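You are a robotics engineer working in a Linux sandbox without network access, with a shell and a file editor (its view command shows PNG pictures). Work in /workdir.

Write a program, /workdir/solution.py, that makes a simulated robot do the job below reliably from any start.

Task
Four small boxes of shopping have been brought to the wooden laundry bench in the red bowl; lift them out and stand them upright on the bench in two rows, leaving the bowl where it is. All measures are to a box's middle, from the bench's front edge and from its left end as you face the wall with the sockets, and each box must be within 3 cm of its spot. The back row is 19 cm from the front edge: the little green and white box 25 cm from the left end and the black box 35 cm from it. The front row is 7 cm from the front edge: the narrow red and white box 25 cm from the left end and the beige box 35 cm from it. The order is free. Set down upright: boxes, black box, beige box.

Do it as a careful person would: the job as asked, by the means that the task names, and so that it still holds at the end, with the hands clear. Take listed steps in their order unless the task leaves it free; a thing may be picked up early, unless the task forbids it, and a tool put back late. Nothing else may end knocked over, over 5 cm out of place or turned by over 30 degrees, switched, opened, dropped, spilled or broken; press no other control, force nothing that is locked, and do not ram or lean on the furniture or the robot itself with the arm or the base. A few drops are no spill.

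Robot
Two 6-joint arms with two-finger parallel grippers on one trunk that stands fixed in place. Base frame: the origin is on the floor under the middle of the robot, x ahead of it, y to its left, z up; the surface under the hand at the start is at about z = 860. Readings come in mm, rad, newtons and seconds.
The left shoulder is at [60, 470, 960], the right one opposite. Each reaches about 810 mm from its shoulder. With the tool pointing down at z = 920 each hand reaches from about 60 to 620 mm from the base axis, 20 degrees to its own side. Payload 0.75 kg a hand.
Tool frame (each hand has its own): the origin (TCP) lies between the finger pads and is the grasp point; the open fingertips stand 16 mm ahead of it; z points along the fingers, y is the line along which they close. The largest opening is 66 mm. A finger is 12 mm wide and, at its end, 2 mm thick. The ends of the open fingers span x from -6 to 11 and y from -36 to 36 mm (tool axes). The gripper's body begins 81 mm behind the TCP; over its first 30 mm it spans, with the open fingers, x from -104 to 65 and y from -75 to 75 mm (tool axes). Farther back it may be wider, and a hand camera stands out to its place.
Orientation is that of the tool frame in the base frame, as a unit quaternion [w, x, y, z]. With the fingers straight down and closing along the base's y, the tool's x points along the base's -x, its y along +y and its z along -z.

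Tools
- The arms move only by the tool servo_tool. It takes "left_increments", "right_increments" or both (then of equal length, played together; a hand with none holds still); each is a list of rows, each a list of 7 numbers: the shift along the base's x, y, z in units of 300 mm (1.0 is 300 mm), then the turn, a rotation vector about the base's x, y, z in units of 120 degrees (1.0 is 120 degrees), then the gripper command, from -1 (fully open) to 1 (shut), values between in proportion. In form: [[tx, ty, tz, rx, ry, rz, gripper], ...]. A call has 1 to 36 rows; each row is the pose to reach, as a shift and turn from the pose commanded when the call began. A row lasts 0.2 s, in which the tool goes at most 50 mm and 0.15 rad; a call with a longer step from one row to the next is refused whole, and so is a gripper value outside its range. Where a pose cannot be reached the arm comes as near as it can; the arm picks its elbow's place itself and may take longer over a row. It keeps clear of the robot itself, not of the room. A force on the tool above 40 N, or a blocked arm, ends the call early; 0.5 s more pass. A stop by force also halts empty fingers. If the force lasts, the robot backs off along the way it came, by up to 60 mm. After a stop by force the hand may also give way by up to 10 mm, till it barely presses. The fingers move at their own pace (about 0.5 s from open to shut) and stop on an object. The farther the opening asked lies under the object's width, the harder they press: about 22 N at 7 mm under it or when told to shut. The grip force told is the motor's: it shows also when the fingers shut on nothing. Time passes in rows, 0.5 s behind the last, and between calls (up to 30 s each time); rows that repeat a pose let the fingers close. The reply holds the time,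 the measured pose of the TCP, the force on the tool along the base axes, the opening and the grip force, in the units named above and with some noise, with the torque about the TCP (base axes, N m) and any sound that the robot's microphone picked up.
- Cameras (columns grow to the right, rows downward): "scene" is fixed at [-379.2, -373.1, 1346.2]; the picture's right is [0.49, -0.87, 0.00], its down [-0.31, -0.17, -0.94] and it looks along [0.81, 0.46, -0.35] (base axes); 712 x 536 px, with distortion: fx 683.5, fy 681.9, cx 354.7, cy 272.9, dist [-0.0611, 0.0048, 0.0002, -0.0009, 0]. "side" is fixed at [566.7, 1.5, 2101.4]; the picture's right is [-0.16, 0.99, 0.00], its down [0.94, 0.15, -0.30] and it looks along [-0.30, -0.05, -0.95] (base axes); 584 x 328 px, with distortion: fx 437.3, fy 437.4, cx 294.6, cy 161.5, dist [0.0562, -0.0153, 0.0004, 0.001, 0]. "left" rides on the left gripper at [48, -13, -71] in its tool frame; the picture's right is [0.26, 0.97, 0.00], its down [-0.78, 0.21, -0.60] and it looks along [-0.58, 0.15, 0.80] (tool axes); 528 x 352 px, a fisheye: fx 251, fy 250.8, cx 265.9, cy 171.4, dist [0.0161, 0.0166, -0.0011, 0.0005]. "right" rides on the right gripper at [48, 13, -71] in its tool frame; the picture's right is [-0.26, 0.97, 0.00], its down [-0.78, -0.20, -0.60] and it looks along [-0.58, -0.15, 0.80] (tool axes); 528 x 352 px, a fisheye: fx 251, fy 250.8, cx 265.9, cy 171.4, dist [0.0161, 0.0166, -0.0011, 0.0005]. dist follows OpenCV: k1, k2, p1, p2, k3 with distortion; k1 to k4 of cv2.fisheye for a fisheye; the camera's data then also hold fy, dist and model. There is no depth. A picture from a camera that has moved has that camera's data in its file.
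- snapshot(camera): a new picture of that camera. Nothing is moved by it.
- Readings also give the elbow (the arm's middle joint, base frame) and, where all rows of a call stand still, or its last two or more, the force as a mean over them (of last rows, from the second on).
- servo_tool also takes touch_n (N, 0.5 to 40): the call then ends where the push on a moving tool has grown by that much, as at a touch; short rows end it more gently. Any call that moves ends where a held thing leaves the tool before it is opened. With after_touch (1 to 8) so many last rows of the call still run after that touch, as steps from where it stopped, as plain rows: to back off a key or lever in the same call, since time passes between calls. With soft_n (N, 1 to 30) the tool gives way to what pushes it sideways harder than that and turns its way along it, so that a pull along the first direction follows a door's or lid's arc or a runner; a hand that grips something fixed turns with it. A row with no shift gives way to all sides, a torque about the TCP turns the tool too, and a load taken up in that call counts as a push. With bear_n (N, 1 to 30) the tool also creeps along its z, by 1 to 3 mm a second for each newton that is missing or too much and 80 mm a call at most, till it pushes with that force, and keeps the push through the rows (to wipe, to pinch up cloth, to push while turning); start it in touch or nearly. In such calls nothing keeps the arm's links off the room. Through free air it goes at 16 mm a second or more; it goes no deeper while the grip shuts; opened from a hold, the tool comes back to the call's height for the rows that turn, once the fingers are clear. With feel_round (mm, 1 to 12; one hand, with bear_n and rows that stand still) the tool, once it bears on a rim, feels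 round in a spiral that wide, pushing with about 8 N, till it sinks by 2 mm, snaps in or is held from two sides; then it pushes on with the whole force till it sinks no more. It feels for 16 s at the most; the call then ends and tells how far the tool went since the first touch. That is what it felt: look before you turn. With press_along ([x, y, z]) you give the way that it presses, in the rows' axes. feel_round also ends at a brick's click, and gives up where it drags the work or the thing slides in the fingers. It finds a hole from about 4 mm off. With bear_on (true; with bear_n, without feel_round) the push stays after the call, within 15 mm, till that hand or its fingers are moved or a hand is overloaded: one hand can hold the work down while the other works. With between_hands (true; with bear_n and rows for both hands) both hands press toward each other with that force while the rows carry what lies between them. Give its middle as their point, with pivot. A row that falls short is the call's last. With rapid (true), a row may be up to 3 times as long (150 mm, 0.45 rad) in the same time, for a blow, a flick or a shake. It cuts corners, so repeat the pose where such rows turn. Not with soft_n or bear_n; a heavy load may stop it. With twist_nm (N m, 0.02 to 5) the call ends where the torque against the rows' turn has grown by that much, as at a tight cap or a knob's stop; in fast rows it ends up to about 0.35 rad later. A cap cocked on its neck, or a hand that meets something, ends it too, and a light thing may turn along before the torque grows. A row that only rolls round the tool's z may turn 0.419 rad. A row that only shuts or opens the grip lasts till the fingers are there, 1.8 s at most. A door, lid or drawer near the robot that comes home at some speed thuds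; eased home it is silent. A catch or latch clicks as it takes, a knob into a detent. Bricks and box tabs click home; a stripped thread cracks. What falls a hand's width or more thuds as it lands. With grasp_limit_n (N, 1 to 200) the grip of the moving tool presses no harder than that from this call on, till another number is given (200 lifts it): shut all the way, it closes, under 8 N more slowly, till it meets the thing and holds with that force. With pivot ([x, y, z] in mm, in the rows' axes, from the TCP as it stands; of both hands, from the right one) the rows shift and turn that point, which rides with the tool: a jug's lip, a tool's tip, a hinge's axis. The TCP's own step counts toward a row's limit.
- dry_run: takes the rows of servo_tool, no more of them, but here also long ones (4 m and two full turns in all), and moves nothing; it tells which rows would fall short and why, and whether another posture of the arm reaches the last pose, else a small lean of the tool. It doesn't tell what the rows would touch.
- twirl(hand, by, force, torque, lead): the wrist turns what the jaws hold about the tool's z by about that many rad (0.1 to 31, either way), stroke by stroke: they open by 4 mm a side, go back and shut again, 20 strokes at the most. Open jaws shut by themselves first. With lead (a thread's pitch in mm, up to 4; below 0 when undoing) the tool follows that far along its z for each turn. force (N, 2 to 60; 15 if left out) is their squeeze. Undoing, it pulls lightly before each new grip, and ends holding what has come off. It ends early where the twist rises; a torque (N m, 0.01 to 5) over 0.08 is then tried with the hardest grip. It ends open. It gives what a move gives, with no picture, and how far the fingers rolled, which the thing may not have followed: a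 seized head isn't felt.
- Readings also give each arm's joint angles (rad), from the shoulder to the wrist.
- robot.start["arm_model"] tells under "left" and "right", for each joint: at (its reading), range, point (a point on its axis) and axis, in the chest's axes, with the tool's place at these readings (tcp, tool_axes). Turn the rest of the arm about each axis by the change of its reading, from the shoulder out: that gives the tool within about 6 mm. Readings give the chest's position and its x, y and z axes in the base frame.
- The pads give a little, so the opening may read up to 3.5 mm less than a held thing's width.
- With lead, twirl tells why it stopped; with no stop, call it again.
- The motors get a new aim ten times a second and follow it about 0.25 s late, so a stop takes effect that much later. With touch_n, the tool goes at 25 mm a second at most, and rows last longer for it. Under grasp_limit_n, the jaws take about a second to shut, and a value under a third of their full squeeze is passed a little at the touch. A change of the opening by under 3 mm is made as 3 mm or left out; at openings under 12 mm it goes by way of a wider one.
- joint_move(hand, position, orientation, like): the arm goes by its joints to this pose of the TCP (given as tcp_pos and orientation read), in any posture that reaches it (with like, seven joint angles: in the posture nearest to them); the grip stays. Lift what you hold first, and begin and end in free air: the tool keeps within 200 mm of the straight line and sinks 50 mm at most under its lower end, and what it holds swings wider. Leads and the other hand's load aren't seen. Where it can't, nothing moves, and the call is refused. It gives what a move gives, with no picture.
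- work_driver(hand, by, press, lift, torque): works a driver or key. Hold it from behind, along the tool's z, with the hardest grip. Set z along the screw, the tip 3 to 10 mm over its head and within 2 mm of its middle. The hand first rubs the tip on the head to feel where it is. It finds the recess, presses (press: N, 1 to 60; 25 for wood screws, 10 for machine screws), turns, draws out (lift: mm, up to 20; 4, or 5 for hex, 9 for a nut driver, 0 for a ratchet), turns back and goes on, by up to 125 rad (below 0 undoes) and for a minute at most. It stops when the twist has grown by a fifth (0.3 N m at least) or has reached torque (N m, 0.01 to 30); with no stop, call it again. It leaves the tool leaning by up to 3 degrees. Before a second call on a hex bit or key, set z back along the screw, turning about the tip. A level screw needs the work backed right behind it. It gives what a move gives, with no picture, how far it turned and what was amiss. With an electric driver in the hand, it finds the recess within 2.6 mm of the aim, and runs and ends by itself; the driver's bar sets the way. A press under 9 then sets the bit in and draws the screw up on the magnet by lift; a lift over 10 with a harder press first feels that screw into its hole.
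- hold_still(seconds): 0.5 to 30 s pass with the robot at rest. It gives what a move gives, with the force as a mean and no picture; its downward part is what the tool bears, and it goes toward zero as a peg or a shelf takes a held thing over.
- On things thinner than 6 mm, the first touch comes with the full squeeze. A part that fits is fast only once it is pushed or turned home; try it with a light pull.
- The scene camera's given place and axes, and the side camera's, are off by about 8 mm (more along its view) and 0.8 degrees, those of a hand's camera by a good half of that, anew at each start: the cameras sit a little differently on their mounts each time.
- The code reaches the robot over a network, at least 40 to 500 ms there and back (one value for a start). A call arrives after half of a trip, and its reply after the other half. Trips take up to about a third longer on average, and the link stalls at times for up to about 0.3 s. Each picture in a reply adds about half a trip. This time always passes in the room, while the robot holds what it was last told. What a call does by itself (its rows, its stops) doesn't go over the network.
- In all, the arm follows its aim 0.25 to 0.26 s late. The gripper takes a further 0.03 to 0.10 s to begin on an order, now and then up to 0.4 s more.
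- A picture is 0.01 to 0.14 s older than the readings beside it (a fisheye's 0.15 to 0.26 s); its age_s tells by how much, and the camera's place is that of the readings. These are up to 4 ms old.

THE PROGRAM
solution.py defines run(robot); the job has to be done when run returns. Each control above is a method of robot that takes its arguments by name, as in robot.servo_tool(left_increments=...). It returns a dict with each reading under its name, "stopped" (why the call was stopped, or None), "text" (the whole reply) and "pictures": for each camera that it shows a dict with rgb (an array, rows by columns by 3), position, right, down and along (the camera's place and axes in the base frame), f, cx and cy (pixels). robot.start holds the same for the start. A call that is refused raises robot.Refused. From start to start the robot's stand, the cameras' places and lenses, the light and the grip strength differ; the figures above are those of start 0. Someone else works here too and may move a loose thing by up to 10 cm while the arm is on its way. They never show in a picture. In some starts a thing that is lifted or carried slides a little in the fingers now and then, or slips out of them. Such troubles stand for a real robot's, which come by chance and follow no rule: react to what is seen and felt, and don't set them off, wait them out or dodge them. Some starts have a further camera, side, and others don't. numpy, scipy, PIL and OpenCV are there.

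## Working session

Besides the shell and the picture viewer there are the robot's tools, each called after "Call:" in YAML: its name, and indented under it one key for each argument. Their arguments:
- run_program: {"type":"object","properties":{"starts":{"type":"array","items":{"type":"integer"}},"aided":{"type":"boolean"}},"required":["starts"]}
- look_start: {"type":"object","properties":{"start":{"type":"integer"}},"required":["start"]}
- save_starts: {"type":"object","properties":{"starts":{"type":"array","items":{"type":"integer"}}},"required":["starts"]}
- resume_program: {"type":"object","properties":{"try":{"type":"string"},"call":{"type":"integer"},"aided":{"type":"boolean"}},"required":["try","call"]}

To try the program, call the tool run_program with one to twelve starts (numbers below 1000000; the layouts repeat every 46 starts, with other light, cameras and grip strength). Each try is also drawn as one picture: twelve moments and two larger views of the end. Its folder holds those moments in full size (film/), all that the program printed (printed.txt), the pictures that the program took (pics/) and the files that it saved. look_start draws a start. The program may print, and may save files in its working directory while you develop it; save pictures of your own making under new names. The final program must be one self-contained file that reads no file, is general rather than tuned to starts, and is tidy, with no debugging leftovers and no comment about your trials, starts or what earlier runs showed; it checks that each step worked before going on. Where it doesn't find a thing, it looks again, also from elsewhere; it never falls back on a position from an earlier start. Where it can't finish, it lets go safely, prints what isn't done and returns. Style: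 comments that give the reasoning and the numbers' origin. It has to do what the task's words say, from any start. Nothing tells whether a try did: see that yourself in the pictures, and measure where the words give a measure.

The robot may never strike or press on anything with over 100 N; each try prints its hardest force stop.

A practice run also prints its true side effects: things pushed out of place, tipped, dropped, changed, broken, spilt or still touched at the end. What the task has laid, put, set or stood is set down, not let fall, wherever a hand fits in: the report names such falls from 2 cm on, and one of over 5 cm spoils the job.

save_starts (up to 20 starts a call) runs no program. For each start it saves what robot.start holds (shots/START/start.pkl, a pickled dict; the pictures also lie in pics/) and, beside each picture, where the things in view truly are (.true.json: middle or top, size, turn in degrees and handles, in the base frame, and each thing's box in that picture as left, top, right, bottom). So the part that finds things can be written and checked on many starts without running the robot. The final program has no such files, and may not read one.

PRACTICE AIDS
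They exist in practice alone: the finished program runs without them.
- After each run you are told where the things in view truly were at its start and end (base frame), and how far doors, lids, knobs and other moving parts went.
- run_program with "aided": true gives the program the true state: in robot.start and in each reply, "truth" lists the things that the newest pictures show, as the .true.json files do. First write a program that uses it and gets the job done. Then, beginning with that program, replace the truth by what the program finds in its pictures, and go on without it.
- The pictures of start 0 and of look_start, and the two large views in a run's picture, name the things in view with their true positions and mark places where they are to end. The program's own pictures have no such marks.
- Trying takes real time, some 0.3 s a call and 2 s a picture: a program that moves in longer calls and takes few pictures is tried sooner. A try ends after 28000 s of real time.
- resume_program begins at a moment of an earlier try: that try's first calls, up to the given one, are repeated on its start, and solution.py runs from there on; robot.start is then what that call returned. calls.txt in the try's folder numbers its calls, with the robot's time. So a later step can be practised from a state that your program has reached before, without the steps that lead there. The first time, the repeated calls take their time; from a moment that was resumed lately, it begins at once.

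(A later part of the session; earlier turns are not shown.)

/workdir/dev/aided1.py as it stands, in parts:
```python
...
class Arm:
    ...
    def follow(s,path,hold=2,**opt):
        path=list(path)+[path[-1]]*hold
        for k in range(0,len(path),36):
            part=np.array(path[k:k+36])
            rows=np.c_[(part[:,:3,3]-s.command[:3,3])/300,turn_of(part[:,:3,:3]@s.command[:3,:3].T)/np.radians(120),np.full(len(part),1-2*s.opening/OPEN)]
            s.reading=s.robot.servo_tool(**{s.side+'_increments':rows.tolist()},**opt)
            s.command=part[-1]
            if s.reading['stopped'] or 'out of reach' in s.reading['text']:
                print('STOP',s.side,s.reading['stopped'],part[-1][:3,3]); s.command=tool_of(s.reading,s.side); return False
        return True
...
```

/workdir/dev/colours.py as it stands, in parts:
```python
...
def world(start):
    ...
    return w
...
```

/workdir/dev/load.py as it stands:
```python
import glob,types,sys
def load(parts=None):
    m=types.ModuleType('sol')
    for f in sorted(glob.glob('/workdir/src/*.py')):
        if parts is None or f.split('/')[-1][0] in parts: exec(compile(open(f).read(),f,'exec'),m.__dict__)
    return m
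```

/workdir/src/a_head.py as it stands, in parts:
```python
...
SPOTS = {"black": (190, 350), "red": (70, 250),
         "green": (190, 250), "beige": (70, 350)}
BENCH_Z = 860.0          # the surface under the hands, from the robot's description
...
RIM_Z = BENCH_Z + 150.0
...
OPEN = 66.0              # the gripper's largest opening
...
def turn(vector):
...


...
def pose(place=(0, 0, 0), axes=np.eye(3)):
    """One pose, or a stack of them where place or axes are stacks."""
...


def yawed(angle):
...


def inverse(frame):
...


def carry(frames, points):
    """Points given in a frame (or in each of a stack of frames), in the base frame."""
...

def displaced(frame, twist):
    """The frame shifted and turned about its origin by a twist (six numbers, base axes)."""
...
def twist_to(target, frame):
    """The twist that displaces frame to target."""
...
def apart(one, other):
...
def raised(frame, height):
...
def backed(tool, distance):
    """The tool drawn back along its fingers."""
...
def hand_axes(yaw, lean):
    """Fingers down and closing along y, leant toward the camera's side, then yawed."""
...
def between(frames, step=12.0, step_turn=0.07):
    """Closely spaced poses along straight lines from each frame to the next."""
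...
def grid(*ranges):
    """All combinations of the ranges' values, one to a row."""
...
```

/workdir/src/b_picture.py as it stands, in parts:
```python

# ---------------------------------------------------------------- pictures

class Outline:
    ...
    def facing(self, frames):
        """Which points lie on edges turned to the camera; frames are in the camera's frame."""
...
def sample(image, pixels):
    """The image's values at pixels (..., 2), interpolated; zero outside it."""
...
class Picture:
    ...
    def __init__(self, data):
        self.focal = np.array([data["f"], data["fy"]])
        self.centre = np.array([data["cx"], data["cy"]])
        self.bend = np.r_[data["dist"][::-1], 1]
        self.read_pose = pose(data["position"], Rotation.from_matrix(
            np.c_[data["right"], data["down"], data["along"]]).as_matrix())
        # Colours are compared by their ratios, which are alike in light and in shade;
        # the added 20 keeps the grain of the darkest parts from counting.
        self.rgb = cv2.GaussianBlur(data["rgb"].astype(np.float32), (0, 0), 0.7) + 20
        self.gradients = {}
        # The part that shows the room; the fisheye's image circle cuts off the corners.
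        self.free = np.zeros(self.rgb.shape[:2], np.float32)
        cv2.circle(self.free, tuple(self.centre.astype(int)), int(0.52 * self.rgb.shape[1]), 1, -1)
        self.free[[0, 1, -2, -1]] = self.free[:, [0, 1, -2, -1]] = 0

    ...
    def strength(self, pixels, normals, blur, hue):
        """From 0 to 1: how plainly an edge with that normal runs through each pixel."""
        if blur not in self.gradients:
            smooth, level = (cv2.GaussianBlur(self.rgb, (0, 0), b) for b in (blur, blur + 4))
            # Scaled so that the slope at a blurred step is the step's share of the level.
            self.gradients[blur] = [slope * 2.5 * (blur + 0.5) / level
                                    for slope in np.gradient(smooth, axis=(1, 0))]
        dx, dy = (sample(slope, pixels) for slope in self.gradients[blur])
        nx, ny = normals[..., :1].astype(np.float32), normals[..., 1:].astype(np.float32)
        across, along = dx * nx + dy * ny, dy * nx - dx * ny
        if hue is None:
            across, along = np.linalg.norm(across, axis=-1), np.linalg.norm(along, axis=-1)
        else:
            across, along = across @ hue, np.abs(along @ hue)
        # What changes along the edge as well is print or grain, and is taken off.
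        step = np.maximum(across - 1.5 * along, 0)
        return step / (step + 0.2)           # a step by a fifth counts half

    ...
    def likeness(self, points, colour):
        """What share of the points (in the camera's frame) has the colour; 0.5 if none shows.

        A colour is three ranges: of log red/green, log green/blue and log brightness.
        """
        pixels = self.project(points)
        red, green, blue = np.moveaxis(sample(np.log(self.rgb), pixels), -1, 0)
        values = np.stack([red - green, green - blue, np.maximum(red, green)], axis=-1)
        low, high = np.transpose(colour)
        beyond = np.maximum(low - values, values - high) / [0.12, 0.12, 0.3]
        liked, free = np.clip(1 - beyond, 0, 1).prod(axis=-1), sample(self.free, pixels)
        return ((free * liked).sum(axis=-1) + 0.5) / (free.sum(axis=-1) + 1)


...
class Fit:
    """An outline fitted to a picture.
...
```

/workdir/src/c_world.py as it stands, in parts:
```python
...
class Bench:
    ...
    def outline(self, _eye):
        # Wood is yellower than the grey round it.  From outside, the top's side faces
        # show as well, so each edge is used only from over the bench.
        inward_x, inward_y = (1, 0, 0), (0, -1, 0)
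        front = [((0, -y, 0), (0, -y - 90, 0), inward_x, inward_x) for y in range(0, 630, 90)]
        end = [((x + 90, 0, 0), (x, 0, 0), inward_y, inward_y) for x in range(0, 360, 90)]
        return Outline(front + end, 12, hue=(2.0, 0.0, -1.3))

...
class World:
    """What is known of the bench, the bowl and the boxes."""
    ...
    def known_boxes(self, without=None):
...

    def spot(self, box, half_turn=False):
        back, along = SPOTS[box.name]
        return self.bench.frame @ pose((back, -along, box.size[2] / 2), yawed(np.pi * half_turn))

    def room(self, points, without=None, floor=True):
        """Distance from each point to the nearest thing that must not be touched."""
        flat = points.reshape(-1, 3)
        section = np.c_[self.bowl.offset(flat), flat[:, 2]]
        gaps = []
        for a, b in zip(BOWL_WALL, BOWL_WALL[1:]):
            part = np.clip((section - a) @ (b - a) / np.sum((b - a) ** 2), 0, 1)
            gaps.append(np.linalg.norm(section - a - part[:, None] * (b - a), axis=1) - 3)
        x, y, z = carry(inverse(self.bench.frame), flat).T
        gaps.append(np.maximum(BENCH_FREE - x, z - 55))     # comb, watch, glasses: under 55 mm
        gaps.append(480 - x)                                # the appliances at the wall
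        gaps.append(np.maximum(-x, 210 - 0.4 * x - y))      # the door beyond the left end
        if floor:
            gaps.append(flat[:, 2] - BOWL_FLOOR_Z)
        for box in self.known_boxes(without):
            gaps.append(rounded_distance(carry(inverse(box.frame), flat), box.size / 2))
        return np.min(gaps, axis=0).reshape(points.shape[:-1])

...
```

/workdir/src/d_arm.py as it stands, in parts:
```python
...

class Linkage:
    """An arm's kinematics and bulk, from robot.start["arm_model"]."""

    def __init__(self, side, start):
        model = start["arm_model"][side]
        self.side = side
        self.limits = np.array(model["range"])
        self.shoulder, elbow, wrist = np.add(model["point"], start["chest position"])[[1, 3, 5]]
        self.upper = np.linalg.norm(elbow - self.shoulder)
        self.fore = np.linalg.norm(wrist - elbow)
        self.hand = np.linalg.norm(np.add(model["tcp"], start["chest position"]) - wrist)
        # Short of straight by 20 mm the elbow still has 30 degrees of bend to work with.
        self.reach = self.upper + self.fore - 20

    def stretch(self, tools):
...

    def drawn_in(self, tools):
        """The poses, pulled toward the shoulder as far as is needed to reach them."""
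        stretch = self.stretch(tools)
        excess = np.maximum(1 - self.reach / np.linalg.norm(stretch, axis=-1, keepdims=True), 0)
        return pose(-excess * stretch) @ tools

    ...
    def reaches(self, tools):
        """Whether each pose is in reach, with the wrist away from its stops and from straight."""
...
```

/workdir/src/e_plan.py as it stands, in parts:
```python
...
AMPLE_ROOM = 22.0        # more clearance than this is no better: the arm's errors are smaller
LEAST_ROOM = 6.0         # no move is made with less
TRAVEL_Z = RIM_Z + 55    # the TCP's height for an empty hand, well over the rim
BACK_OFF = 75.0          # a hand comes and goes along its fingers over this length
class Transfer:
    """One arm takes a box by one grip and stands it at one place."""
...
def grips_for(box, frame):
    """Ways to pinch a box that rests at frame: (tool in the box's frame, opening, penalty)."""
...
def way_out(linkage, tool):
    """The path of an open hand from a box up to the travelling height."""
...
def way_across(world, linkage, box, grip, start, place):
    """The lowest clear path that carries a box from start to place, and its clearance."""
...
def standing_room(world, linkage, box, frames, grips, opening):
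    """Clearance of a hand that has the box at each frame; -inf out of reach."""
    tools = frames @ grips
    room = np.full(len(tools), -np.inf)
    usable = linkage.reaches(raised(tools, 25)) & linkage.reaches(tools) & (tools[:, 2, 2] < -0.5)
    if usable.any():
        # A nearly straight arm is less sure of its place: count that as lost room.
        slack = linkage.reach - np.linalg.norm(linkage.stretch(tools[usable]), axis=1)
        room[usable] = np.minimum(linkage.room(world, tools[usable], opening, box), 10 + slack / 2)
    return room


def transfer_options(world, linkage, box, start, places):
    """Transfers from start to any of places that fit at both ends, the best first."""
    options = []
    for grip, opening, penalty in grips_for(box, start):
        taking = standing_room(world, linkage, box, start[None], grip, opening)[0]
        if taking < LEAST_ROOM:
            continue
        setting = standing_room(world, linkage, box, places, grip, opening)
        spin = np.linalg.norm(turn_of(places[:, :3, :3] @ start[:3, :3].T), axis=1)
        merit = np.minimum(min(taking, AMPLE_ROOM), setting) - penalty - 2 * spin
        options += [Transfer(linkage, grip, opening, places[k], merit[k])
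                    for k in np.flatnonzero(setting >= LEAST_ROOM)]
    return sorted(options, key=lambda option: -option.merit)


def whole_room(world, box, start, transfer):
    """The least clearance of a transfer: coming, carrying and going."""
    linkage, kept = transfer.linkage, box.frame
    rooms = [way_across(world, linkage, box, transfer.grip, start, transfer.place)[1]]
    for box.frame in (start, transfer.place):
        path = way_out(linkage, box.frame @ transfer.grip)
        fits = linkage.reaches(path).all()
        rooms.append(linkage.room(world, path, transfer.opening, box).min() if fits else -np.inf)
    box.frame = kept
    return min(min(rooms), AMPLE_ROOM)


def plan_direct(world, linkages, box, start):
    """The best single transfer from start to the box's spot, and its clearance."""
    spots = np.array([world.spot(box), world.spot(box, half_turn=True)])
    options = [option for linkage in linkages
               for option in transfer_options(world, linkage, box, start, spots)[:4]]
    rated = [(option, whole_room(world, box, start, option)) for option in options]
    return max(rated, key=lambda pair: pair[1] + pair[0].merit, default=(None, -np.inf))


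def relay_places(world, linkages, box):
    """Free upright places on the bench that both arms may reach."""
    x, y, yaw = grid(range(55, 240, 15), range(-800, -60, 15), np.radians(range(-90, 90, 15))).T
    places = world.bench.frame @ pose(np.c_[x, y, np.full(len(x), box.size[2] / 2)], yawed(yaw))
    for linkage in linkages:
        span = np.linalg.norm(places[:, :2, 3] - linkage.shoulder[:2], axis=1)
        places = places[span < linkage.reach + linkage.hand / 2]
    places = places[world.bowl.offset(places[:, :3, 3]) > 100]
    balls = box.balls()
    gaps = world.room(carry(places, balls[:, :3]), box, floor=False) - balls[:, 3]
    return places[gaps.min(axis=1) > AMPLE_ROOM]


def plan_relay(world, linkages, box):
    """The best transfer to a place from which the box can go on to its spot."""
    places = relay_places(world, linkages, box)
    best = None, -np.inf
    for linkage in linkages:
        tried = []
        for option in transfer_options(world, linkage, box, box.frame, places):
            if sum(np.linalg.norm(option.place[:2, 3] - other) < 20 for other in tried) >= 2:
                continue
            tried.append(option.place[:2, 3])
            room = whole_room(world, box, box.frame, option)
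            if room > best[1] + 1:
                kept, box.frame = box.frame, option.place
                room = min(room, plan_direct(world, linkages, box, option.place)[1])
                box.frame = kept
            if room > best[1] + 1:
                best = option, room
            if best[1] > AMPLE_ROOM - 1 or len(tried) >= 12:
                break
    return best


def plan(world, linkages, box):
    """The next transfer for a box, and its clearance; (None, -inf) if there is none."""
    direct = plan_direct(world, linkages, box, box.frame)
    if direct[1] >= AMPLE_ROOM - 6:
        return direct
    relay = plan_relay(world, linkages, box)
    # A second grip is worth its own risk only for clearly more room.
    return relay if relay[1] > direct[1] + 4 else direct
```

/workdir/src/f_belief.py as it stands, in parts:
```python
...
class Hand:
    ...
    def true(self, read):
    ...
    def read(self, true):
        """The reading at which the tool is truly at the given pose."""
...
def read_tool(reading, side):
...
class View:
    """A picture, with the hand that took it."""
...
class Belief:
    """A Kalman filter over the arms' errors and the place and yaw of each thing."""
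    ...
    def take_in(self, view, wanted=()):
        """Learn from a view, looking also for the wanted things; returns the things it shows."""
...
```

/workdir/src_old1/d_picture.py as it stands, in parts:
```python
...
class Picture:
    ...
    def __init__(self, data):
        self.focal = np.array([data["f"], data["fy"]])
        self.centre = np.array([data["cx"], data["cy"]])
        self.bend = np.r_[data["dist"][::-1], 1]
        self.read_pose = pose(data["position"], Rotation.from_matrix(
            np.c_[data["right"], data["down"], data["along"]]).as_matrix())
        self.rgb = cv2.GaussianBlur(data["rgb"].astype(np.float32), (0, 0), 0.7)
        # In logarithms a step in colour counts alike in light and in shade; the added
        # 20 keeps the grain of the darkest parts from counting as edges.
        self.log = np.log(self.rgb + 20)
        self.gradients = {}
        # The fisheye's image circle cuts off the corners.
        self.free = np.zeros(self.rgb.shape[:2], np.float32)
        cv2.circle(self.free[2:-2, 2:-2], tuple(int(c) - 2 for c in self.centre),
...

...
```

```bash
cd /workdir; python3 - <<'EOF'
s=open('src/b_picture.py').read()
s=s.replace('''        # Colours are compared by their ratios, which are alike in light and in shade;
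        # the added 20 keeps the grain of the darkest parts from counting.
        self.rgb = cv2.GaussianBlur(data["rgb"].astype(np.float32), (0, 0), 0.7) + 20
''','''        # In logarithms a step in colour counts alike in light and in shade; the added
        # 20 keeps the grain of the darkest parts from counting as edges.
        self.log = np.log(cv2.GaussianBlur(data["rgb"].astype(np.float32), (0, 0), 0.7) + 20)
''').replace("self.rgb.shape","self.log.shape")
s=s.replace('''            smooth, level = (cv2.GaussianBlur(self.rgb, (0, 0), b) for b in (blur, blur + 4))
            # Scaled so that the slope at a blurred step is the step's share of the level.
            self.gradients[blur] = [slope * 2.5 * (blur + 0.5) / level
                                    for slope in np.gradient(smooth, axis=(1, 0))]
''','''            # Scaled so that the slope at a blurred step equals the step's height.
            smooth = cv2.GaussianBlur(self.log, (0, 0), blur) * 2.5 * (blur + 0.5)
            self.gradients[blur] = np.gradient(smooth, axis=(1, 0))
''').replace("sample(np.log(self.rgb), pixels)","sample(self.log, pixels)")
open('src/b_picture.py','w').write(s)
s=open('src/c_world.py').read()
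s=s.replace("# Wood is yellower than the grey round it.  From outside, the top's side faces\n        # show as well, so each edge is used only from over the bench.","# Wood is yellower and lighter than what lies round it.  From outside, the top's\n        # side faces show as well, so each edge is used only from over the bench.")
open('src/c_world.py','w').write(s)
EOF
cat > src/g_motion.py <<'EOF'


# ---------------------------------------------------------------- moving

GRIP_N = 12              # holds these light boxes with a wide margin, and dents no carton


class Stopped(Exception):
    """A step did not go as it should; the argument says how."""


class Arm(Hand):
    """Moves one arm; its methods take true poses of the tool."""

    def __init__(self, robot, side):
        super().__init__(side, robot.start)
        self.robot, self.reading = robot, robot.start
        self.command = self.measured()
        self.opening = OPEN

    def measured(self):
        return read_tool(self.reading, self.side)

    def tool(self):
        return self.true(self.measured())

    def width(self):
        return self.reading[self.side + "_width"]

    def view(self):
        data = self.robot.snapshot(camera=self.side)["pictures"][self.side]
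        return View(self, data, self.width())

    def play(self, commands, step, rest=2):
        """Send the commands, at most step mm to a row, and rest there so many rows."""
        rows = between([self.command, *commands], step, 0.12)[1:]
        rows = np.concatenate([rows, np.repeat(rows[-1:], rest, axis=0)])
        for part in np.array_split(rows, len(rows) // 36 + 1):
            # The servo's units are 300 mm and 120 degrees; its gripper runs from 1 (shut) to -1.
            twists = twist_to(part, self.command) / np.repeat([300, np.radians(120)], 3)
            increments = np.c_[twists, np.full(len(part), 1 - 2 * self.opening / OPEN)]
            self.reading = self.robot.servo_tool(
                **{self.side + "_increments": increments.tolist()}, grasp_limit_n=GRIP_N)
            self.command = part[-1]
            if self.reading["stopped"] or "out of reach" in self.reading["text"]:
                # After either, the robot counts the next rows from where the tool has got to.
                self.command = self.measured()
                if self.reading["stopped"]:
                    raise Stopped(f"the {self.side} arm was stopped: {self.reading['stopped']}")
                return

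    def follow(self, path, step=20):
        """Go along a path; the lead that the command has over the soft arm fades out."""
        lead = twist_to(self.command, self.measured())
        fading = np.maximum(1 - np.arange(1, len(path) + 1)[:, None] / min(len(path), 5), 0)
        reads = np.array([self.read(tool) for tool in path])
        self.play(self.linkage.drawn_in(displaced(reads, fading * lead), spare=5), step)

    def step_to(self, tool):
        """Make a short move from where the tool is read, which makes up for sag and friction."""
        miss = twist_to(self.read(tool), self.measured())
        command = displaced(self.command, miss)
        # Friction takes up some 15 mm and 3 degrees; a longer lead would press on something.
        lead = twist_to(command, self.read(tool))
        for part, most in ((lead[:3], 22), (lead[3:], 0.09)):
            part *= min(1, most / np.linalg.norm(part))
        self.play([self.linkage.drawn_in(displaced(self.read(tool), lead), spare=5)], 10)

    def grip(self, opening):
        """Open or shut the fingers; under a force limit they take about a second."""
        self.opening = opening
        self.play([self.command], 10, rest=6)

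    def travel(self, tool):
        """Take the empty hand up to the travelling height, across, and down to the pose."""
        for _ in range(2):
            here = self.tool()
            ends = [raised(end, max(TRAVEL_Z - end[2, 3], 0)) for end in (here, tool)]
            path = self.linkage.drawn_in(between([here, *ends, tool], 30, 0.11))
            if not self.linkage.reaches(path[1:]).all():
                # The short way round would take the wrist past a stop: go by its middle.
                middle = (ends[0][:3, 3] + ends[1][:3, 3]) / 2
                dx, dy, _ = middle - self.linkage.shoulder
                ends.insert(1, pose(middle, hand_axes(np.arctan2(dy, dx), 0.2)))
                path = self.linkage.drawn_in(between([here, *ends, tool], 30, 0.11))
            self.follow(path[1:], 40)
            if apart(self.tool(), tool) < 30:
                return
        raise Stopped(f"the {self.side} hand did not get to where it was sent")

    def withdraw(self, distance):
        """Draw the open hand back along its fingers."""
        here = self.tool()
        self.follow(self.linkage.drawn_in(between([here, backed(here, distance)]))[1:])


def viewpoint(target, distance, yaw, slant):
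    """The tool's pose from which its camera sees target at this slant from the vertical."""
    # The camera rides at (48, -71) in the tool's x and z.  A sight line 18 degrees off the
    # fingers' direction passes midway between their tips and the picture's upper edge.
    off = np.radians(18)
    axes = hand_axes(np.radians(yaw), np.radians(slant) - off)
    sight = np.array([-np.sin(off), 0, np.cos(off)])
    return pose(np.asarray(target) - axes @ (np.array([48, 0, -71]) + distance * sight), axes)
EOF
cat > src/h_job.py <<'EOF'


# ---------------------------------------------------------------- doing the job

ON_SPOT = 13.0           # of the 30 mm allowed, the rest is left for errors of measurement
NEAR = 52.0              # backed off this far, the fingertips are still clear of a box's top


class Job:
    def __init__(self, robot):
        self.world = World()
        self.left, self.right = self.arms = [Arm(robot, side) for side in ("left", "right")]
        self.belief = Belief(self.world, self.arms)

    # ---- looking

    def look(self, arm, wanted=()):
        return self.belief.take_in(arm.view(), wanted)

    def look_at(self, arm, target, distance, yaw, wanted=()):
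        """Look at a place from as steeply above as the arm manages; returns what is seen."""
        for slant in (4, 12, 20, 30, 40):
            tool = viewpoint(target, distance, yaw, slant)
            if arm.linkage.reaches(tool[None])[0] and self.has_room(arm, tool):
                self.make_way_for(arm)
                arm.travel(tool)
                return self.look(arm, wanted)
        return []

    def has_room(self, arm, tool):
        if self.world.bowl.frame is None or self.world.bench.frame is None:
            # The way down is known to be free only over the bare end of the bench.
            return tool[2, 3] > RIM_Z + 40 or arm is self.left
        return arm.linkage.room(self.world, tool[None], arm.opening)[0] > AMPLE_ROOM

    def make_way_for(self, arm):
        """The other hand waits high up before its own shoulder, clear of the work."""
        other = self.left if arm is self.right else self.right
        x, y, _ = other.linkage.shoulder
        rest = pose((x + 250, 0.9 * y, TRAVEL_Z + 40), hand_axes(0, 0.1))
        if apart(other.tool(), rest) > 50:
            other.travel(rest)

    def find_bench(self):
        bench = self.world.bench
        for y, yaw in itertools.product((260, 380, 140, 500), (0, -50)):
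            if bench not in self.look_at(self.left, (290, y, BENCH_Z), 340, yaw, [bench]):
                continue
            # From other heights and sides a tilt of the hand can be told from a shift.
            inside = carry(bench.frame, np.array([[75.0, -75, 0]]))[0]
            if sum(bench in self.look_at(self.left, inside, distance, turned)
                   for distance, turned in ((200, -75), (200, 30), (320, -40))) >= 2:
                return
            bench.frame = None
        raise Stopped("the bench's corner was not found")

    def find_bowl(self):
        bowl = self.world.bowl
        for y, yaw in itertools.product((-200, -340, -60), (0, 50)):
            if bowl not in self.look_at(self.right, (350, y, RIM_Z - 50), 290, yaw, [bowl]):
                continue
            middle = bowl.frame[:3, 3] + [0, 0, 100]
            if sum(bowl in self.look_at(self.right, middle, distance, turned, self.missing())
                   for distance, turned in ((280, 0), (250, 50), (250, 90))) >= 2:
                return
            for thing in (bowl, *self.world.boxes):
                thing.frame = None
        raise Stopped("the bowl was not found")

    def missing(self):
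        return [box for box in self.world.boxes if box.frame is None]

    def find_boxes(self):
        """Look over the bowl and the bench, from several sides, for the boxes not yet known."""
        middle = self.world.bowl.frame[:3, 3] + [0, 0, 80]
        rows = carry(self.world.bench.frame, grid([130], (-300, -420, -150), [60]))
        places = [(self.right, middle, 1), *[(self.left, place, -1) for place in rows]]
        for yaw, (arm, place, sense) in itertools.product((20, 80, -30), places):
            if self.missing():
                self.look_at(arm, place, 270, sense * yaw, self.missing())

    # ---- handling

    def on_spot(self, box):
        return box.frame is not None and apart(box.frame, self.world.spot(box)) < ON_SPOT

    def check_way(self, arm, box, transfer, planned, must_see):
        """Look on the way to a box, and stop if it or what is round it has been moved."""
        seen = self.look(arm)
        if must_see and box not in seen and box not in self.look(arm, [box]):
            box.frame = None
            raise Stopped(f"the {box.name} box is not where it was")
        moved = np.linalg.norm(twist_to(box.frame, planned) * [1, 1, 1, 80, 80, 80]) > 20
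        if moved or whole_room(self.world, box, box.frame, transfer) < LEAST_ROOM - 3:
            raise Stopped(f"things have moved at the {box.name} box")

    def reach_for(self, arm, box, transfer):
        """Bring the open fingers round the box, looking again at each stage."""
        planned = box.frame
        arm.opening = transfer.opening
        arm.travel(way_out(arm.linkage, box.frame @ transfer.grip)[-1])
        self.check_way(arm, box, transfer, planned, must_see=False)
        hover = arm.linkage.drawn_in(backed(box.frame @ transfer.grip, BACK_OFF))
        arm.follow(between([arm.tool(), hover])[1:])
        self.check_way(arm, box, transfer, planned, must_see=True)
        for distance in (64, NEAR):
            arm.step_to(backed(box.frame @ transfer.grip, distance))
        for _ in range(5):
            self.check_way(arm, box, transfer, planned, must_see=True)
            aim = backed(box.frame @ transfer.grip, NEAR)
            miss = twist_to(arm.tool(), aim).reshape(2, 3) @ aim[:3, :3]
            # The narrowest play is 8 mm a side; a twist about the fingers uses it up too.
            if abs(miss[0, 1]) + 15 * abs(miss[1, 2]) < 3.5 and abs(miss[0, 0]) < 7:
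                break
            arm.step_to(aim)
        else:
            raise Stopped(f"the fingers did not line up with the {box.name} box")
        for distance in (36, 18, 0):
            arm.step_to(backed(box.frame @ transfer.grip, distance))
        self.look(arm)
        if apart(arm.tool(), box.frame @ transfer.grip) > 12:
            raise Stopped(f"the fingers did not get round the {box.name} box")

    def pinch(self, arm, box):
        """Shut the fingers on the box; returns its frame in the tool's."""
        held = inverse(arm.tool()) @ box.frame
        arm.grip(0)
        # The pads centre the box between them and square it to their faces.
        axis = np.argmax(np.abs(held[1, :3]))
        normal = held[:3, axis] * np.sign(held[1, axis])
        held = pose(axes=turn(np.cross(normal, [0, 1, 0]))) @ held
        held[1, 3] = 0
        self.check_hold(arm, box, held)
        return held

    def check_hold(self, arm, box, held):
        # The pads give a little, so the opening reads up to 3.5 mm under the box's width.
        if not -6 < arm.width() - np.abs(held[1, :3]) @ box.size < 4:
            box.frame = None
            raise Stopped(f"the {box.name} box is not in the fingers")

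    def seen_in_hand(self, arm, box, held):
        """The box's frame in the tool's, as it is now: it may have slid or swung."""
        self.check_hold(arm, box, held)
        view = arm.view()
        to_camera = inverse(arm.mount)
        shown = box.edges.facing(to_camera @ held)
        fits = []
        for scale in (1, 2.5):
            # Between the pads it is free only along x and z, and about y.
            spread = np.array([3 * scale, 0.7, 4 * scale, 0.015, 0.06 * scale, 0.015])
            fits.append(Fit(view.picture, box.edges, shown,
                            lambda u: to_camera @ displaced(np.eye(4), u * spread) @ held, 6))
        fit = fits[1] if fits[1].quality > fits[0].quality + 0.05 else fits[0]
        return arm.mount @ fit.frame if fit.points >= 15 and fit.quality > 0.45 else held

    def carry_to(self, arm, box, held, place):
        """Lift the box, take it across and hold it just over the place."""
        for stage in ("lift", "cross"):
            start = arm.tool() @ held
            path, room = way_across(self.world, arm.linkage, box, inverse(held), start, place)
            if path is None:
                raise Stopped(f"there is no way on with the {box.name} box")
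            heights = (path @ held)[:, 2, 3]
            high = np.flatnonzero(heights > min(heights.max() - 3, place[2, 3] + 28))
            end = np.argmax(heights > heights.max() - 3) if stage == "lift" else high[-1]
            arm.follow(path[1:end + 1])
            held = self.seen_in_hand(arm, box, held)
        return held

    def set_down(self, arm, box, held, place):
        """Stand the held box at the place, let go, draw back and see that it stands."""
        # The last step goes a little too deep, so that the box is not let fall.
        for height in (22, 12, 4, -3):
            arm.step_to(raised(place, height) @ inverse(held))
        self.check_hold(arm, box, held)
        frame = arm.tool() @ held
        if frame[2, 3] - place[2, 3] > 3:
            arm.step_to(raised(place, -3) @ inverse(held))
            frame = arm.tool() @ held
        yaw = twist_to(frame, place)[5]
        standing = pose([*frame[:2, 3], place[2, 3]], yawed(yaw) @ place[:3, :3])
        arm.grip(min(OPEN, arm.width() + 28))
        self.belief.put(box, standing, arm, arm.measured())
        arm.withdraw(BACK_OFF)
        if box not in self.look(arm):
            box.frame = None

    def move(self, box, transfer):
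        arm = self.left if transfer.linkage is self.left.linkage else self.right
        # The bench's place gets surer with every look, and the box's goal goes with it.
        goal = inverse(self.world.bench.frame) @ transfer.place
        self.make_way_for(arm)
        try:
            self.reach_for(arm, box, transfer)
            held = self.pinch(arm, box)
            held = self.carry_to(arm, box, held, self.world.bench.frame @ goal)
            self.set_down(arm, box, held, self.world.bench.frame @ goal)
        except Stopped as reason:
            print(f"Trying again: {reason}.")
            arm.grip(transfer.opening)
            if self.world.room(arm.tool()[None, :3, 3])[0] < 45:
                arm.withdraw(BACK_OFF)

    def check_rows(self):
        """See each box, together with the bench's edges, from two sides."""
        middle = carry(self.world.bench.frame, np.array([[130.0, -290, 70]]))[0]
        seen = []
        for yaw in (-90, -30, 20):
            if not set(self.world.boxes) <= set(seen) or yaw < 0:
                seen += self.look_at(self.left, middle, 280, yaw)
        for box in self.world.boxes:
            if box not in seen:
                box.frame = None

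    def work(self):
        self.find_bench()
        self.find_bowl()
        linkages = [arm.linkage for arm in self.arms]
        # Four boxes take up to eight transfers; as many again allow for mishaps.
        for _ in range(18):
            self.find_boxes()
            if all(self.on_spot(box) for box in self.world.boxes):
                self.check_rows()
                if all(self.on_spot(box) for box in self.world.boxes):
                    return
                continue
            for box in self.world.known_boxes():
                transfer = None if self.on_spot(box) else plan(self.world, linkages, box)
                if transfer:
                    self.move(box, transfer)
                    break
            else:
                raise Stopped("no safe grip was found on what is left")
        raise Stopped("too many tries")


def run(robot):
    job = Job(robot)
    try:
        job.work()
    except (Stopped, robot.Refused) as reason:
        left_over = [box.name for box in job.world.boxes if not job.on_spot(box)]
        print(f"Not done ({reason}); boxes not on their spots: {', '.join(left_over)}.")
    else:
        print("All four boxes stand on their spots.")
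EOF
python3 - <<'EOF'
s=open('/workdir/src/d_arm.py').read()
s=s.replace('''    def drawn_in(self, tools):
        """The poses, pulled toward the shoulder as far as is needed to reach them."""
        stretch = self.stretch(tools)
        excess = np.maximum(1 - self.reach / np.linalg.norm(stretch, axis=-1, keepdims=True), 0)
''','''    def drawn_in(self, tools, spare=SPARE_REACH):
        """The poses, pulled toward the shoulder as far as is needed to reach them."""
        stretch, reach = self.stretch(tools), self.upper + self.fore - spare
        excess = np.maximum(1 - reach / np.linalg.norm(stretch, axis=-1, keepdims=True), 0)
''').replace('''        # Short of straight by 20 mm the elbow still has 30 degrees of bend to work with.
        self.reach = self.upper + self.fore - 20
''','''        self.reach = self.upper + self.fore - SPARE_REACH
''').replace('''class Linkage:''','''SPARE_REACH = 20.0       # so far short of straight, the elbow still has 30 degrees of bend


class Linkage:''')
open('/workdir/src/d_arm.py','w').write(s)
s=open('/workdir/src/e_plan.py').read()
a=s.index("def plan(world")
s=s[:a]+'''def plan(world, linkages, box):
    """The next transfer for a box; None if there is no safe one."""
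    best = plan_direct(world, linkages, box, box.frame)
    if best[1] < AMPLE_ROOM - 6:
        relay = plan_relay(world, linkages, box)
        # A second grip is worth its own risk only for clearly more room.
        if relay[1] > best[1] + 4 or best[1] < LEAST_ROOM:
            best = relay
    return best[0] if best[1] >= LEAST_ROOM else None
'''
open('/workdir/src/e_plan.py','w').write(s)
EOF
cat > dev/plantest.py <<'EOF'
import sys,pickle,time
sys.path.insert(0,'/workdir/dev')
from load import *
import numpy as np
S=load('abcde')
np.set_printoptions(precision=0,suppress=True,linewidth=200)
st=pickle.load(open('shots/0/start.pkl','rb'))
L=[S.Linkage(h,st) for h in('left','right')]
def desc(T):
    y=T[:3,1]; yaw=np.degrees(np.arctan2(-y[0],y[1])); lean=np.degrees(np.arcsin(-T[2,0]))
    return f'{T[:3,3]} yaw {yaw:.0f} lean {lean:.0f}'
for d in (0,50,100):
    w=S.World(); w.bench.frame=S.pose((201,330+d,860)); w.bowl.frame=S.pose((360,-250+d,860)); B={b.name:b for b in w.boxes}
    for n,(x,y) in dict(red=(315,-160),green=(405,-160),black=(405,-250),beige=(315,-250)).items():
        b=B[n]; b.frame=S.pose((x,y+d,864+b.size[2]/2))
    print('d',d)
    for n in sys.argv[1].split(','):
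        b=B[n]
        for k in range(3):
            t=time.time(); tr=S.plan(w,L,b)
            if tr is None: print('  ',n,'NONE'); b.frame=w.spot(b); break
            print('  ',n,tr.linkage.side,'room %.1f'%S.whole_room(w,b,b.frame,tr),desc(b.frame@tr.grip),'->',desc(tr.place@tr.grip),'op',tr.opening,'%.1fs'%(time.time()-t))
            b.frame=tr.place
            if np.linalg.norm(b.frame[:3,3]-w.spot(b)[:3,3])<1: break
EOF
python3 dev/plantest.py black,red,green,beige
```

```text
d 0
   black right room 22.0 [ 405. -250.  952.] yaw 90 lean 15 -> [256.  25. 948.] yaw 90 lean 15 op 66.0 1.6s
   black left room 22.0 [256.  25. 938.] yaw -90 lean 20 -> [391. -20. 938.] yaw -90 lean 20 op 66.0 0.2s
   red right room 22.0 [ 315. -160.  962.] yaw 90 lean 20 -> [271.  80. 958.] yaw 90 lean 20 op 66.0 0.2s
   green right room 11.3 [ 405. -160.  922.] yaw 90 lean 5 -> [316.  10. 918.] yaw 150 lean 5 op 51.0 1.6s
   green left room 13.9 [316.  10. 908.] yaw -30 lean -0 -> [391.  80. 908.] yaw -90 lean -0 op 51.0 1.5s
   beige right room 19.0 [ 315. -250.  942.] yaw -90 lean -0 -> [271. -20. 938.] yaw -90 lean -0 op 56.0 0.2s
d 50
   black right room 21.7 [ 405. -200.  952.] yaw 90 lean 20 -> [256.  90. 948.] yaw 90 lean 20 op 66.0 1.2s
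   black left room 22.0 [256.  90. 938.] yaw -90 lean 15 -> [391.  30. 938.] yaw -90 lean 15 op 66.0 0.2s
   red right room 22.0 [ 315. -110.  972.] yaw 90 lean 35 -> [271. 130. 968.] yaw 90 lean 35 op 66.0 0.2s
   green right room 6.9 [ 405. -110.  912.] yaw 90 lean 25 -> [256.  60. 908.] yaw 30 lean 25 op 51.0 1.3s
   green left room 6.9 [256.  60. 908.] yaw 30 lean 25 -> [391. 130. 908.] yaw -90 lean 25 op 51.0 1.1s
   beige right room 18.1 [ 315. -200.  942.] yaw 90 lean 10 -> [256.  45. 938.] yaw 60 lean 10 op 56.0 0.9s
   beige left room 22.0 [256.  45. 948.] yaw -120 lean -0 -> [271.  30. 948.] yaw -90 lean -0 op 56.0 0.2s
d 100
   black right room 18.7 [ 405. -150.  952.] yaw 90 lean 30 -> [256. 140. 948.] yaw 75 lean 30 op 66.0 0.9s
   black left room 22.0 [256. 140. 938.] yaw -105 lean 15 -> [391.  80. 938.] yaw -90 lean 15 op 66.0 0.2s
   red right room 22.0 [315. -60. 962.] yaw 90 lean 30 -> [256. 125. 958.] yaw 75 lean 30 op 66.0 1.1s
   red left room 22.0 [256. 125. 958.] yaw -105 lean 15 -> [271. 180. 958.] yaw -90 lean 15 op 66.0 0.3s
   green right room 6.9 [405. -60. 912.] yaw 90 lean 25 -> [256. 110. 908.] yaw 30 lean 25 op 51.0 1.2s
   green left room 6.9 [256. 110. 908.] yaw 30 lean 25 -> [391. 180. 908.] yaw -90 lean 25 op 51.0 1.0s
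   beige right room 12.4 [ 315. -150.  942.] yaw 90 lean 25 -> [316. 110. 938.] yaw 60 lean 25 op 56.0 1.3s
   beige left room 13.5 [316. 110. 948.] yaw 60 lean 15 -> [271.  80. 948.] yaw -90 lean 15 op 56.0 1.5s
```

```bash
cd /workdir; python3 - <<'EOF'
s=open('/workdir/src/e_plan.py').read()
a=s.index("def transfer_options"); b=s.index("def whole_room")
s=s[:a]+'''def merits(world, linkage, box, start, places):
    """The grips that fit at start, and how well each then fits at each of the places."""
    grips, table = [], []
    spin = np.linalg.norm(twist_to(places, start)[:, 3:], axis=1)
    for grip, opening, penalty in grips_for(box, start):
        taking = standing_room(world, linkage, box, start[None], grip, opening)[0]
        if taking >= LEAST_ROOM:
            setting = standing_room(world, linkage, box, places, grip, opening)
            setting[setting < LEAST_ROOM] = -np.inf
            grips.append((grip, opening))
            table.append(np.minimum(min(taking, AMPLE_ROOM), setting) - penalty - spin)
    return grips, np.reshape(table, (len(grips), len(places)))


def ranked_transfers(linkage, grips, places, table):
    for flat in np.argsort(-table, axis=None):
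        row, column = np.unravel_index(flat, table.shape)
        if np.isfinite(table[row, column]):
            yield Transfer(linkage, *grips[row], places[column], table[row, column])


'''+s[b:]
a=s.index("def plan_direct"); b=s.index("def relay_places")
s=s[:a]+'''def plan_direct(world, linkages, box, start):
    """The best single transfer from start to the box's spot, and its clearance."""
    spots, rated = world.spots(box), []
    for linkage in linkages:
        grips, table = merits(world, linkage, box, start, spots)
        rated += [(transfer, whole_room(world, box, start, transfer))
                  for transfer in itertools.islice(ranked_transfers(linkage, grips, spots, table), 5)]
    return max(rated, key=lambda pair: pair[1] + pair[0].merit, default=(None, -np.inf))


'''+s[b:]
a=s.index("def plan_relay"); b=s.index("def plan(world")
s=s[:a]+'''def plan_relay(world, linkages, box):
    """The best transfer to a place from which the box can go on to its spot."""
    start, places = box.frame, relay_places(world, linkages, box)
    # A transfer fits as well backward, so the second one is rated from the spot.
    onward = np.vstack([merits(world, linkage, box, spot, places)[1]
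                        for linkage in linkages for spot in world.spots(box)])
    onward = onward.max(axis=0, initial=-np.inf)
    best = None, -np.inf
    for linkage in linkages:
        grips, table = merits(world, linkage, box, start, places)
        table = np.minimum(table, onward) + 0.2 * np.maximum(table, onward)
        tried = []
        for transfer in ranked_transfers(linkage, grips, places, table):
            if sum(apart(transfer.place, other) < 20 for other in tried) >= 2:
                continue
            tried.append(transfer.place)
            room = whole_room(world, box, start, transfer)
            if room > best[1] + 1:
                box.frame = transfer.place
                room = min(room, plan_direct(world, linkages, box, transfer.place)[1])
                box.frame = start
            if room > best[1] + 1:
                best = transfer, room
            if best[1] > AMPLE_ROOM - 1 or len(tried) >= 10:
                break
    return best


'''+s[b:]
open('/workdir/src/e_plan.py','w').write(s)
s=open('/workdir/src/c_world.py').read()
a=s.index("    def spot("); b=s.index("    def room(")
s=s[:a]+'''    def spots(self, box):
        """The box on its spot, with the one labelled face to the front or the other."""
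        back, along = SPOTS[box.name]
        return self.bench.frame @ pose((back, -along, box.size[2] / 2), yawed(np.array([0, np.pi])))

'''+s[b:]
open('/workdir/src/c_world.py','w').write(s)
EOF
sed -i 's/self.world.spot(box)/self.world.spots(box)[0]/' src/h_job.py; sed -i 's/w.spot(b)/w.spots(b)[0]/g' dev/plantest.py
python3 dev/plantest.py black,red,green,beige; python3 dev/plantest.py black,red,beige,green
```

```text
d 0
   black right room 22.0 [ 405. -250.  952.] yaw 90 lean 15 -> [286.  25. 948.] yaw 90 lean 15 op 66.0 2.2s
   black left room 22.0 [286.  25. 938.] yaw -90 lean 20 -> [391. -20. 938.] yaw -90 lean 20 op 66.0 0.2s
   red right room 22.0 [ 315. -160.  962.] yaw 90 lean 20 -> [271.  80. 958.] yaw 90 lean 20 op 66.0 0.3s
   green right room 16.1 [ 405. -160.  922.] yaw 90 lean 10 -> [301.  -5. 918.] yaw 60 lean 10 op 51.0 2.3s
   green left room 12.6 [301.  -5. 908.] yaw 60 lean 5 -> [391.  80. 908.] yaw -90 lean 5 op 51.0 2.7s
   beige right room 19.0 [ 315. -250.  942.] yaw -90 lean -0 -> [271. -20. 938.] yaw -90 lean -0 op 56.0 0.2s
d 50
   black right room 21.5 [ 405. -200.  952.] yaw 90 lean 15 -> [256.  45. 948.] yaw 60 lean 15 op 66.0 2.3s
   black left room 22.0 [256.  45. 938.] yaw -120 lean 15 -> [391.  30. 938.] yaw -90 lean 15 op 66.0 0.1s
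   red right room 22.0 [ 315. -110.  972.] yaw 90 lean 35 -> [271. 130. 968.] yaw 90 lean 35 op 66.0 0.2s
   green right room 16.7 [ 405. -110.  922.] yaw 90 lean 10 -> [286.  45. 918.] yaw 60 lean 10 op 51.0 2.1s
   green left room 16.6 [286.  45. 908.] yaw 60 lean -0 -> [391. 130. 908.] yaw -90 lean -0 op 51.0 0.3s
   beige right room 17.4 [ 315. -200.  942.] yaw 90 lean 10 -> [256.  45. 938.] yaw 75 lean 10 op 56.0 1.3s
   beige left room 21.6 [256.  45. 938.] yaw 75 lean -10 -> [271.  30. 938.] yaw 90 lean -10 op 56.0 0.2s
d 100
   black right room 18.7 [ 405. -150.  952.] yaw 90 lean 30 -> [256. 140. 948.] yaw 75 lean 30 op 66.0 2.0s
   black left room 22.0 [256. 140. 938.] yaw -105 lean 15 -> [391.  80. 938.] yaw -90 lean 15 op 66.0 0.1s
   red right room 22.0 [315. -60. 962.] yaw 90 lean 30 -> [256. 125. 958.] yaw 75 lean 30 op 66.0 3.1s
   red left room 22.0 [256. 125. 958.] yaw -105 lean 15 -> [271. 180. 958.] yaw -90 lean 15 op 66.0 0.2s
   green right room 7.6 [405. -60. 922.] yaw 90 lean 15 -> [256.  95. 918.] yaw 75 lean 15 op 51.0 1.6s
   green left room 21.2 [256.  95. 918.] yaw 75 lean -5 -> [391. 180. 918.] yaw 90 lean -5 op 51.0 0.3s
   beige left room 7.4 [ 315. -150.  952.] yaw -90 lean 40 -> [271.  65. 948.] yaw -45 lean 40 op 56.0 1.3s
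   beige left room 20.6 [271.  65. 938.] yaw -45 lean 25 -> [271.  65. 938.] yaw -60 lean 25 op 56.0 1.0s
   beige left room 20.5 [271.  65. 948.] yaw -60 lean 10 -> [271.  80. 948.] yaw -90 lean 10 op 56.0 0.2s
d 0
   black right room 22.0 [ 405. -250.  952.] yaw 90 lean 15 -> [286.  25. 948.] yaw 90 lean 15 op 66.0 2.2s
   black left room 22.0 [286.  25. 938.] yaw -90 lean 20 -> [391. -20. 938.] yaw -90 lean 20 op 66.0 0.2s
   red right room 22.0 [ 315. -160.  962.] yaw 90 lean 20 -> [271.  80. 958.] yaw 90 lean 20 op 66.0 0.2s
   beige right room 19.0 [ 315. -250.  942.] yaw -90 lean -0 -> [271. -20. 938.] yaw -90 lean -0 op 56.0 0.2s
   green right room 9.6 [ 405. -160.  912.] yaw 90 lean 35 -> [406. 115. 908.] yaw 60 lean 35 op 51.0 1.8s
   green left room 22.0 [406. 115. 908.] yaw -120 lean 5 -> [391.  80. 908.] yaw -90 lean 5 op 51.0 0.2s
d 50
   black right room 21.5 [ 405. -200.  952.] yaw 90 lean 15 -> [256.  45. 948.] yaw 60 lean 15 op 66.0 2.3s
   black left room 22.0 [256.  45. 938.] yaw -120 lean 15 -> [391.  30. 938.] yaw -90 lean 15 op 66.0 0.1s
   red right room 22.0 [ 315. -110.  972.] yaw 90 lean 35 -> [271. 130. 968.] yaw 90 lean 35 op 66.0 0.3s
   beige right room 17.4 [ 315. -200.  942.] yaw 90 lean 10 -> [256.  45. 938.] yaw 75 lean 10 op 56.0 1.4s
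   beige left room 21.6 [256.  45. 938.] yaw 75 lean -10 -> [271.  30. 938.] yaw 90 lean -10 op 56.0 0.2s
   green NONE
d 100
   black right room 18.7 [ 405. -150.  952.] yaw 90 lean 30 -> [256. 140. 948.] yaw 75 lean 30 op 66.0 2.0s
   black left room 22.0 [256. 140. 938.] yaw -105 lean 15 -> [391.  80. 938.] yaw -90 lean 15 op 66.0 0.2s
   red right room 22.0 [315. -60. 962.] yaw 90 lean 30 -> [256. 125. 958.] yaw 75 lean 30 op 66.0 3.3s
   red left room 22.0 [256. 125. 958.] yaw -105 lean 15 -> [271. 180. 958.] yaw -90 lean 15 op 66.0 0.3s
   beige left room 7.4 [ 315. -150.  952.] yaw -90 lean 40 -> [271.  65. 948.] yaw -45 lean 40 op 56.0 1.4s
   beige left room 20.6 [271.  65. 938.] yaw -45 lean 25 -> [271.  65. 938.] yaw -60 lean 25 op 56.0 1.2s
   beige left room 20.5 [271.  65. 948.] yaw -60 lean 10 -> [271.  80. 948.] yaw -90 lean 10 op 56.0 0.2s
   green NONE
```

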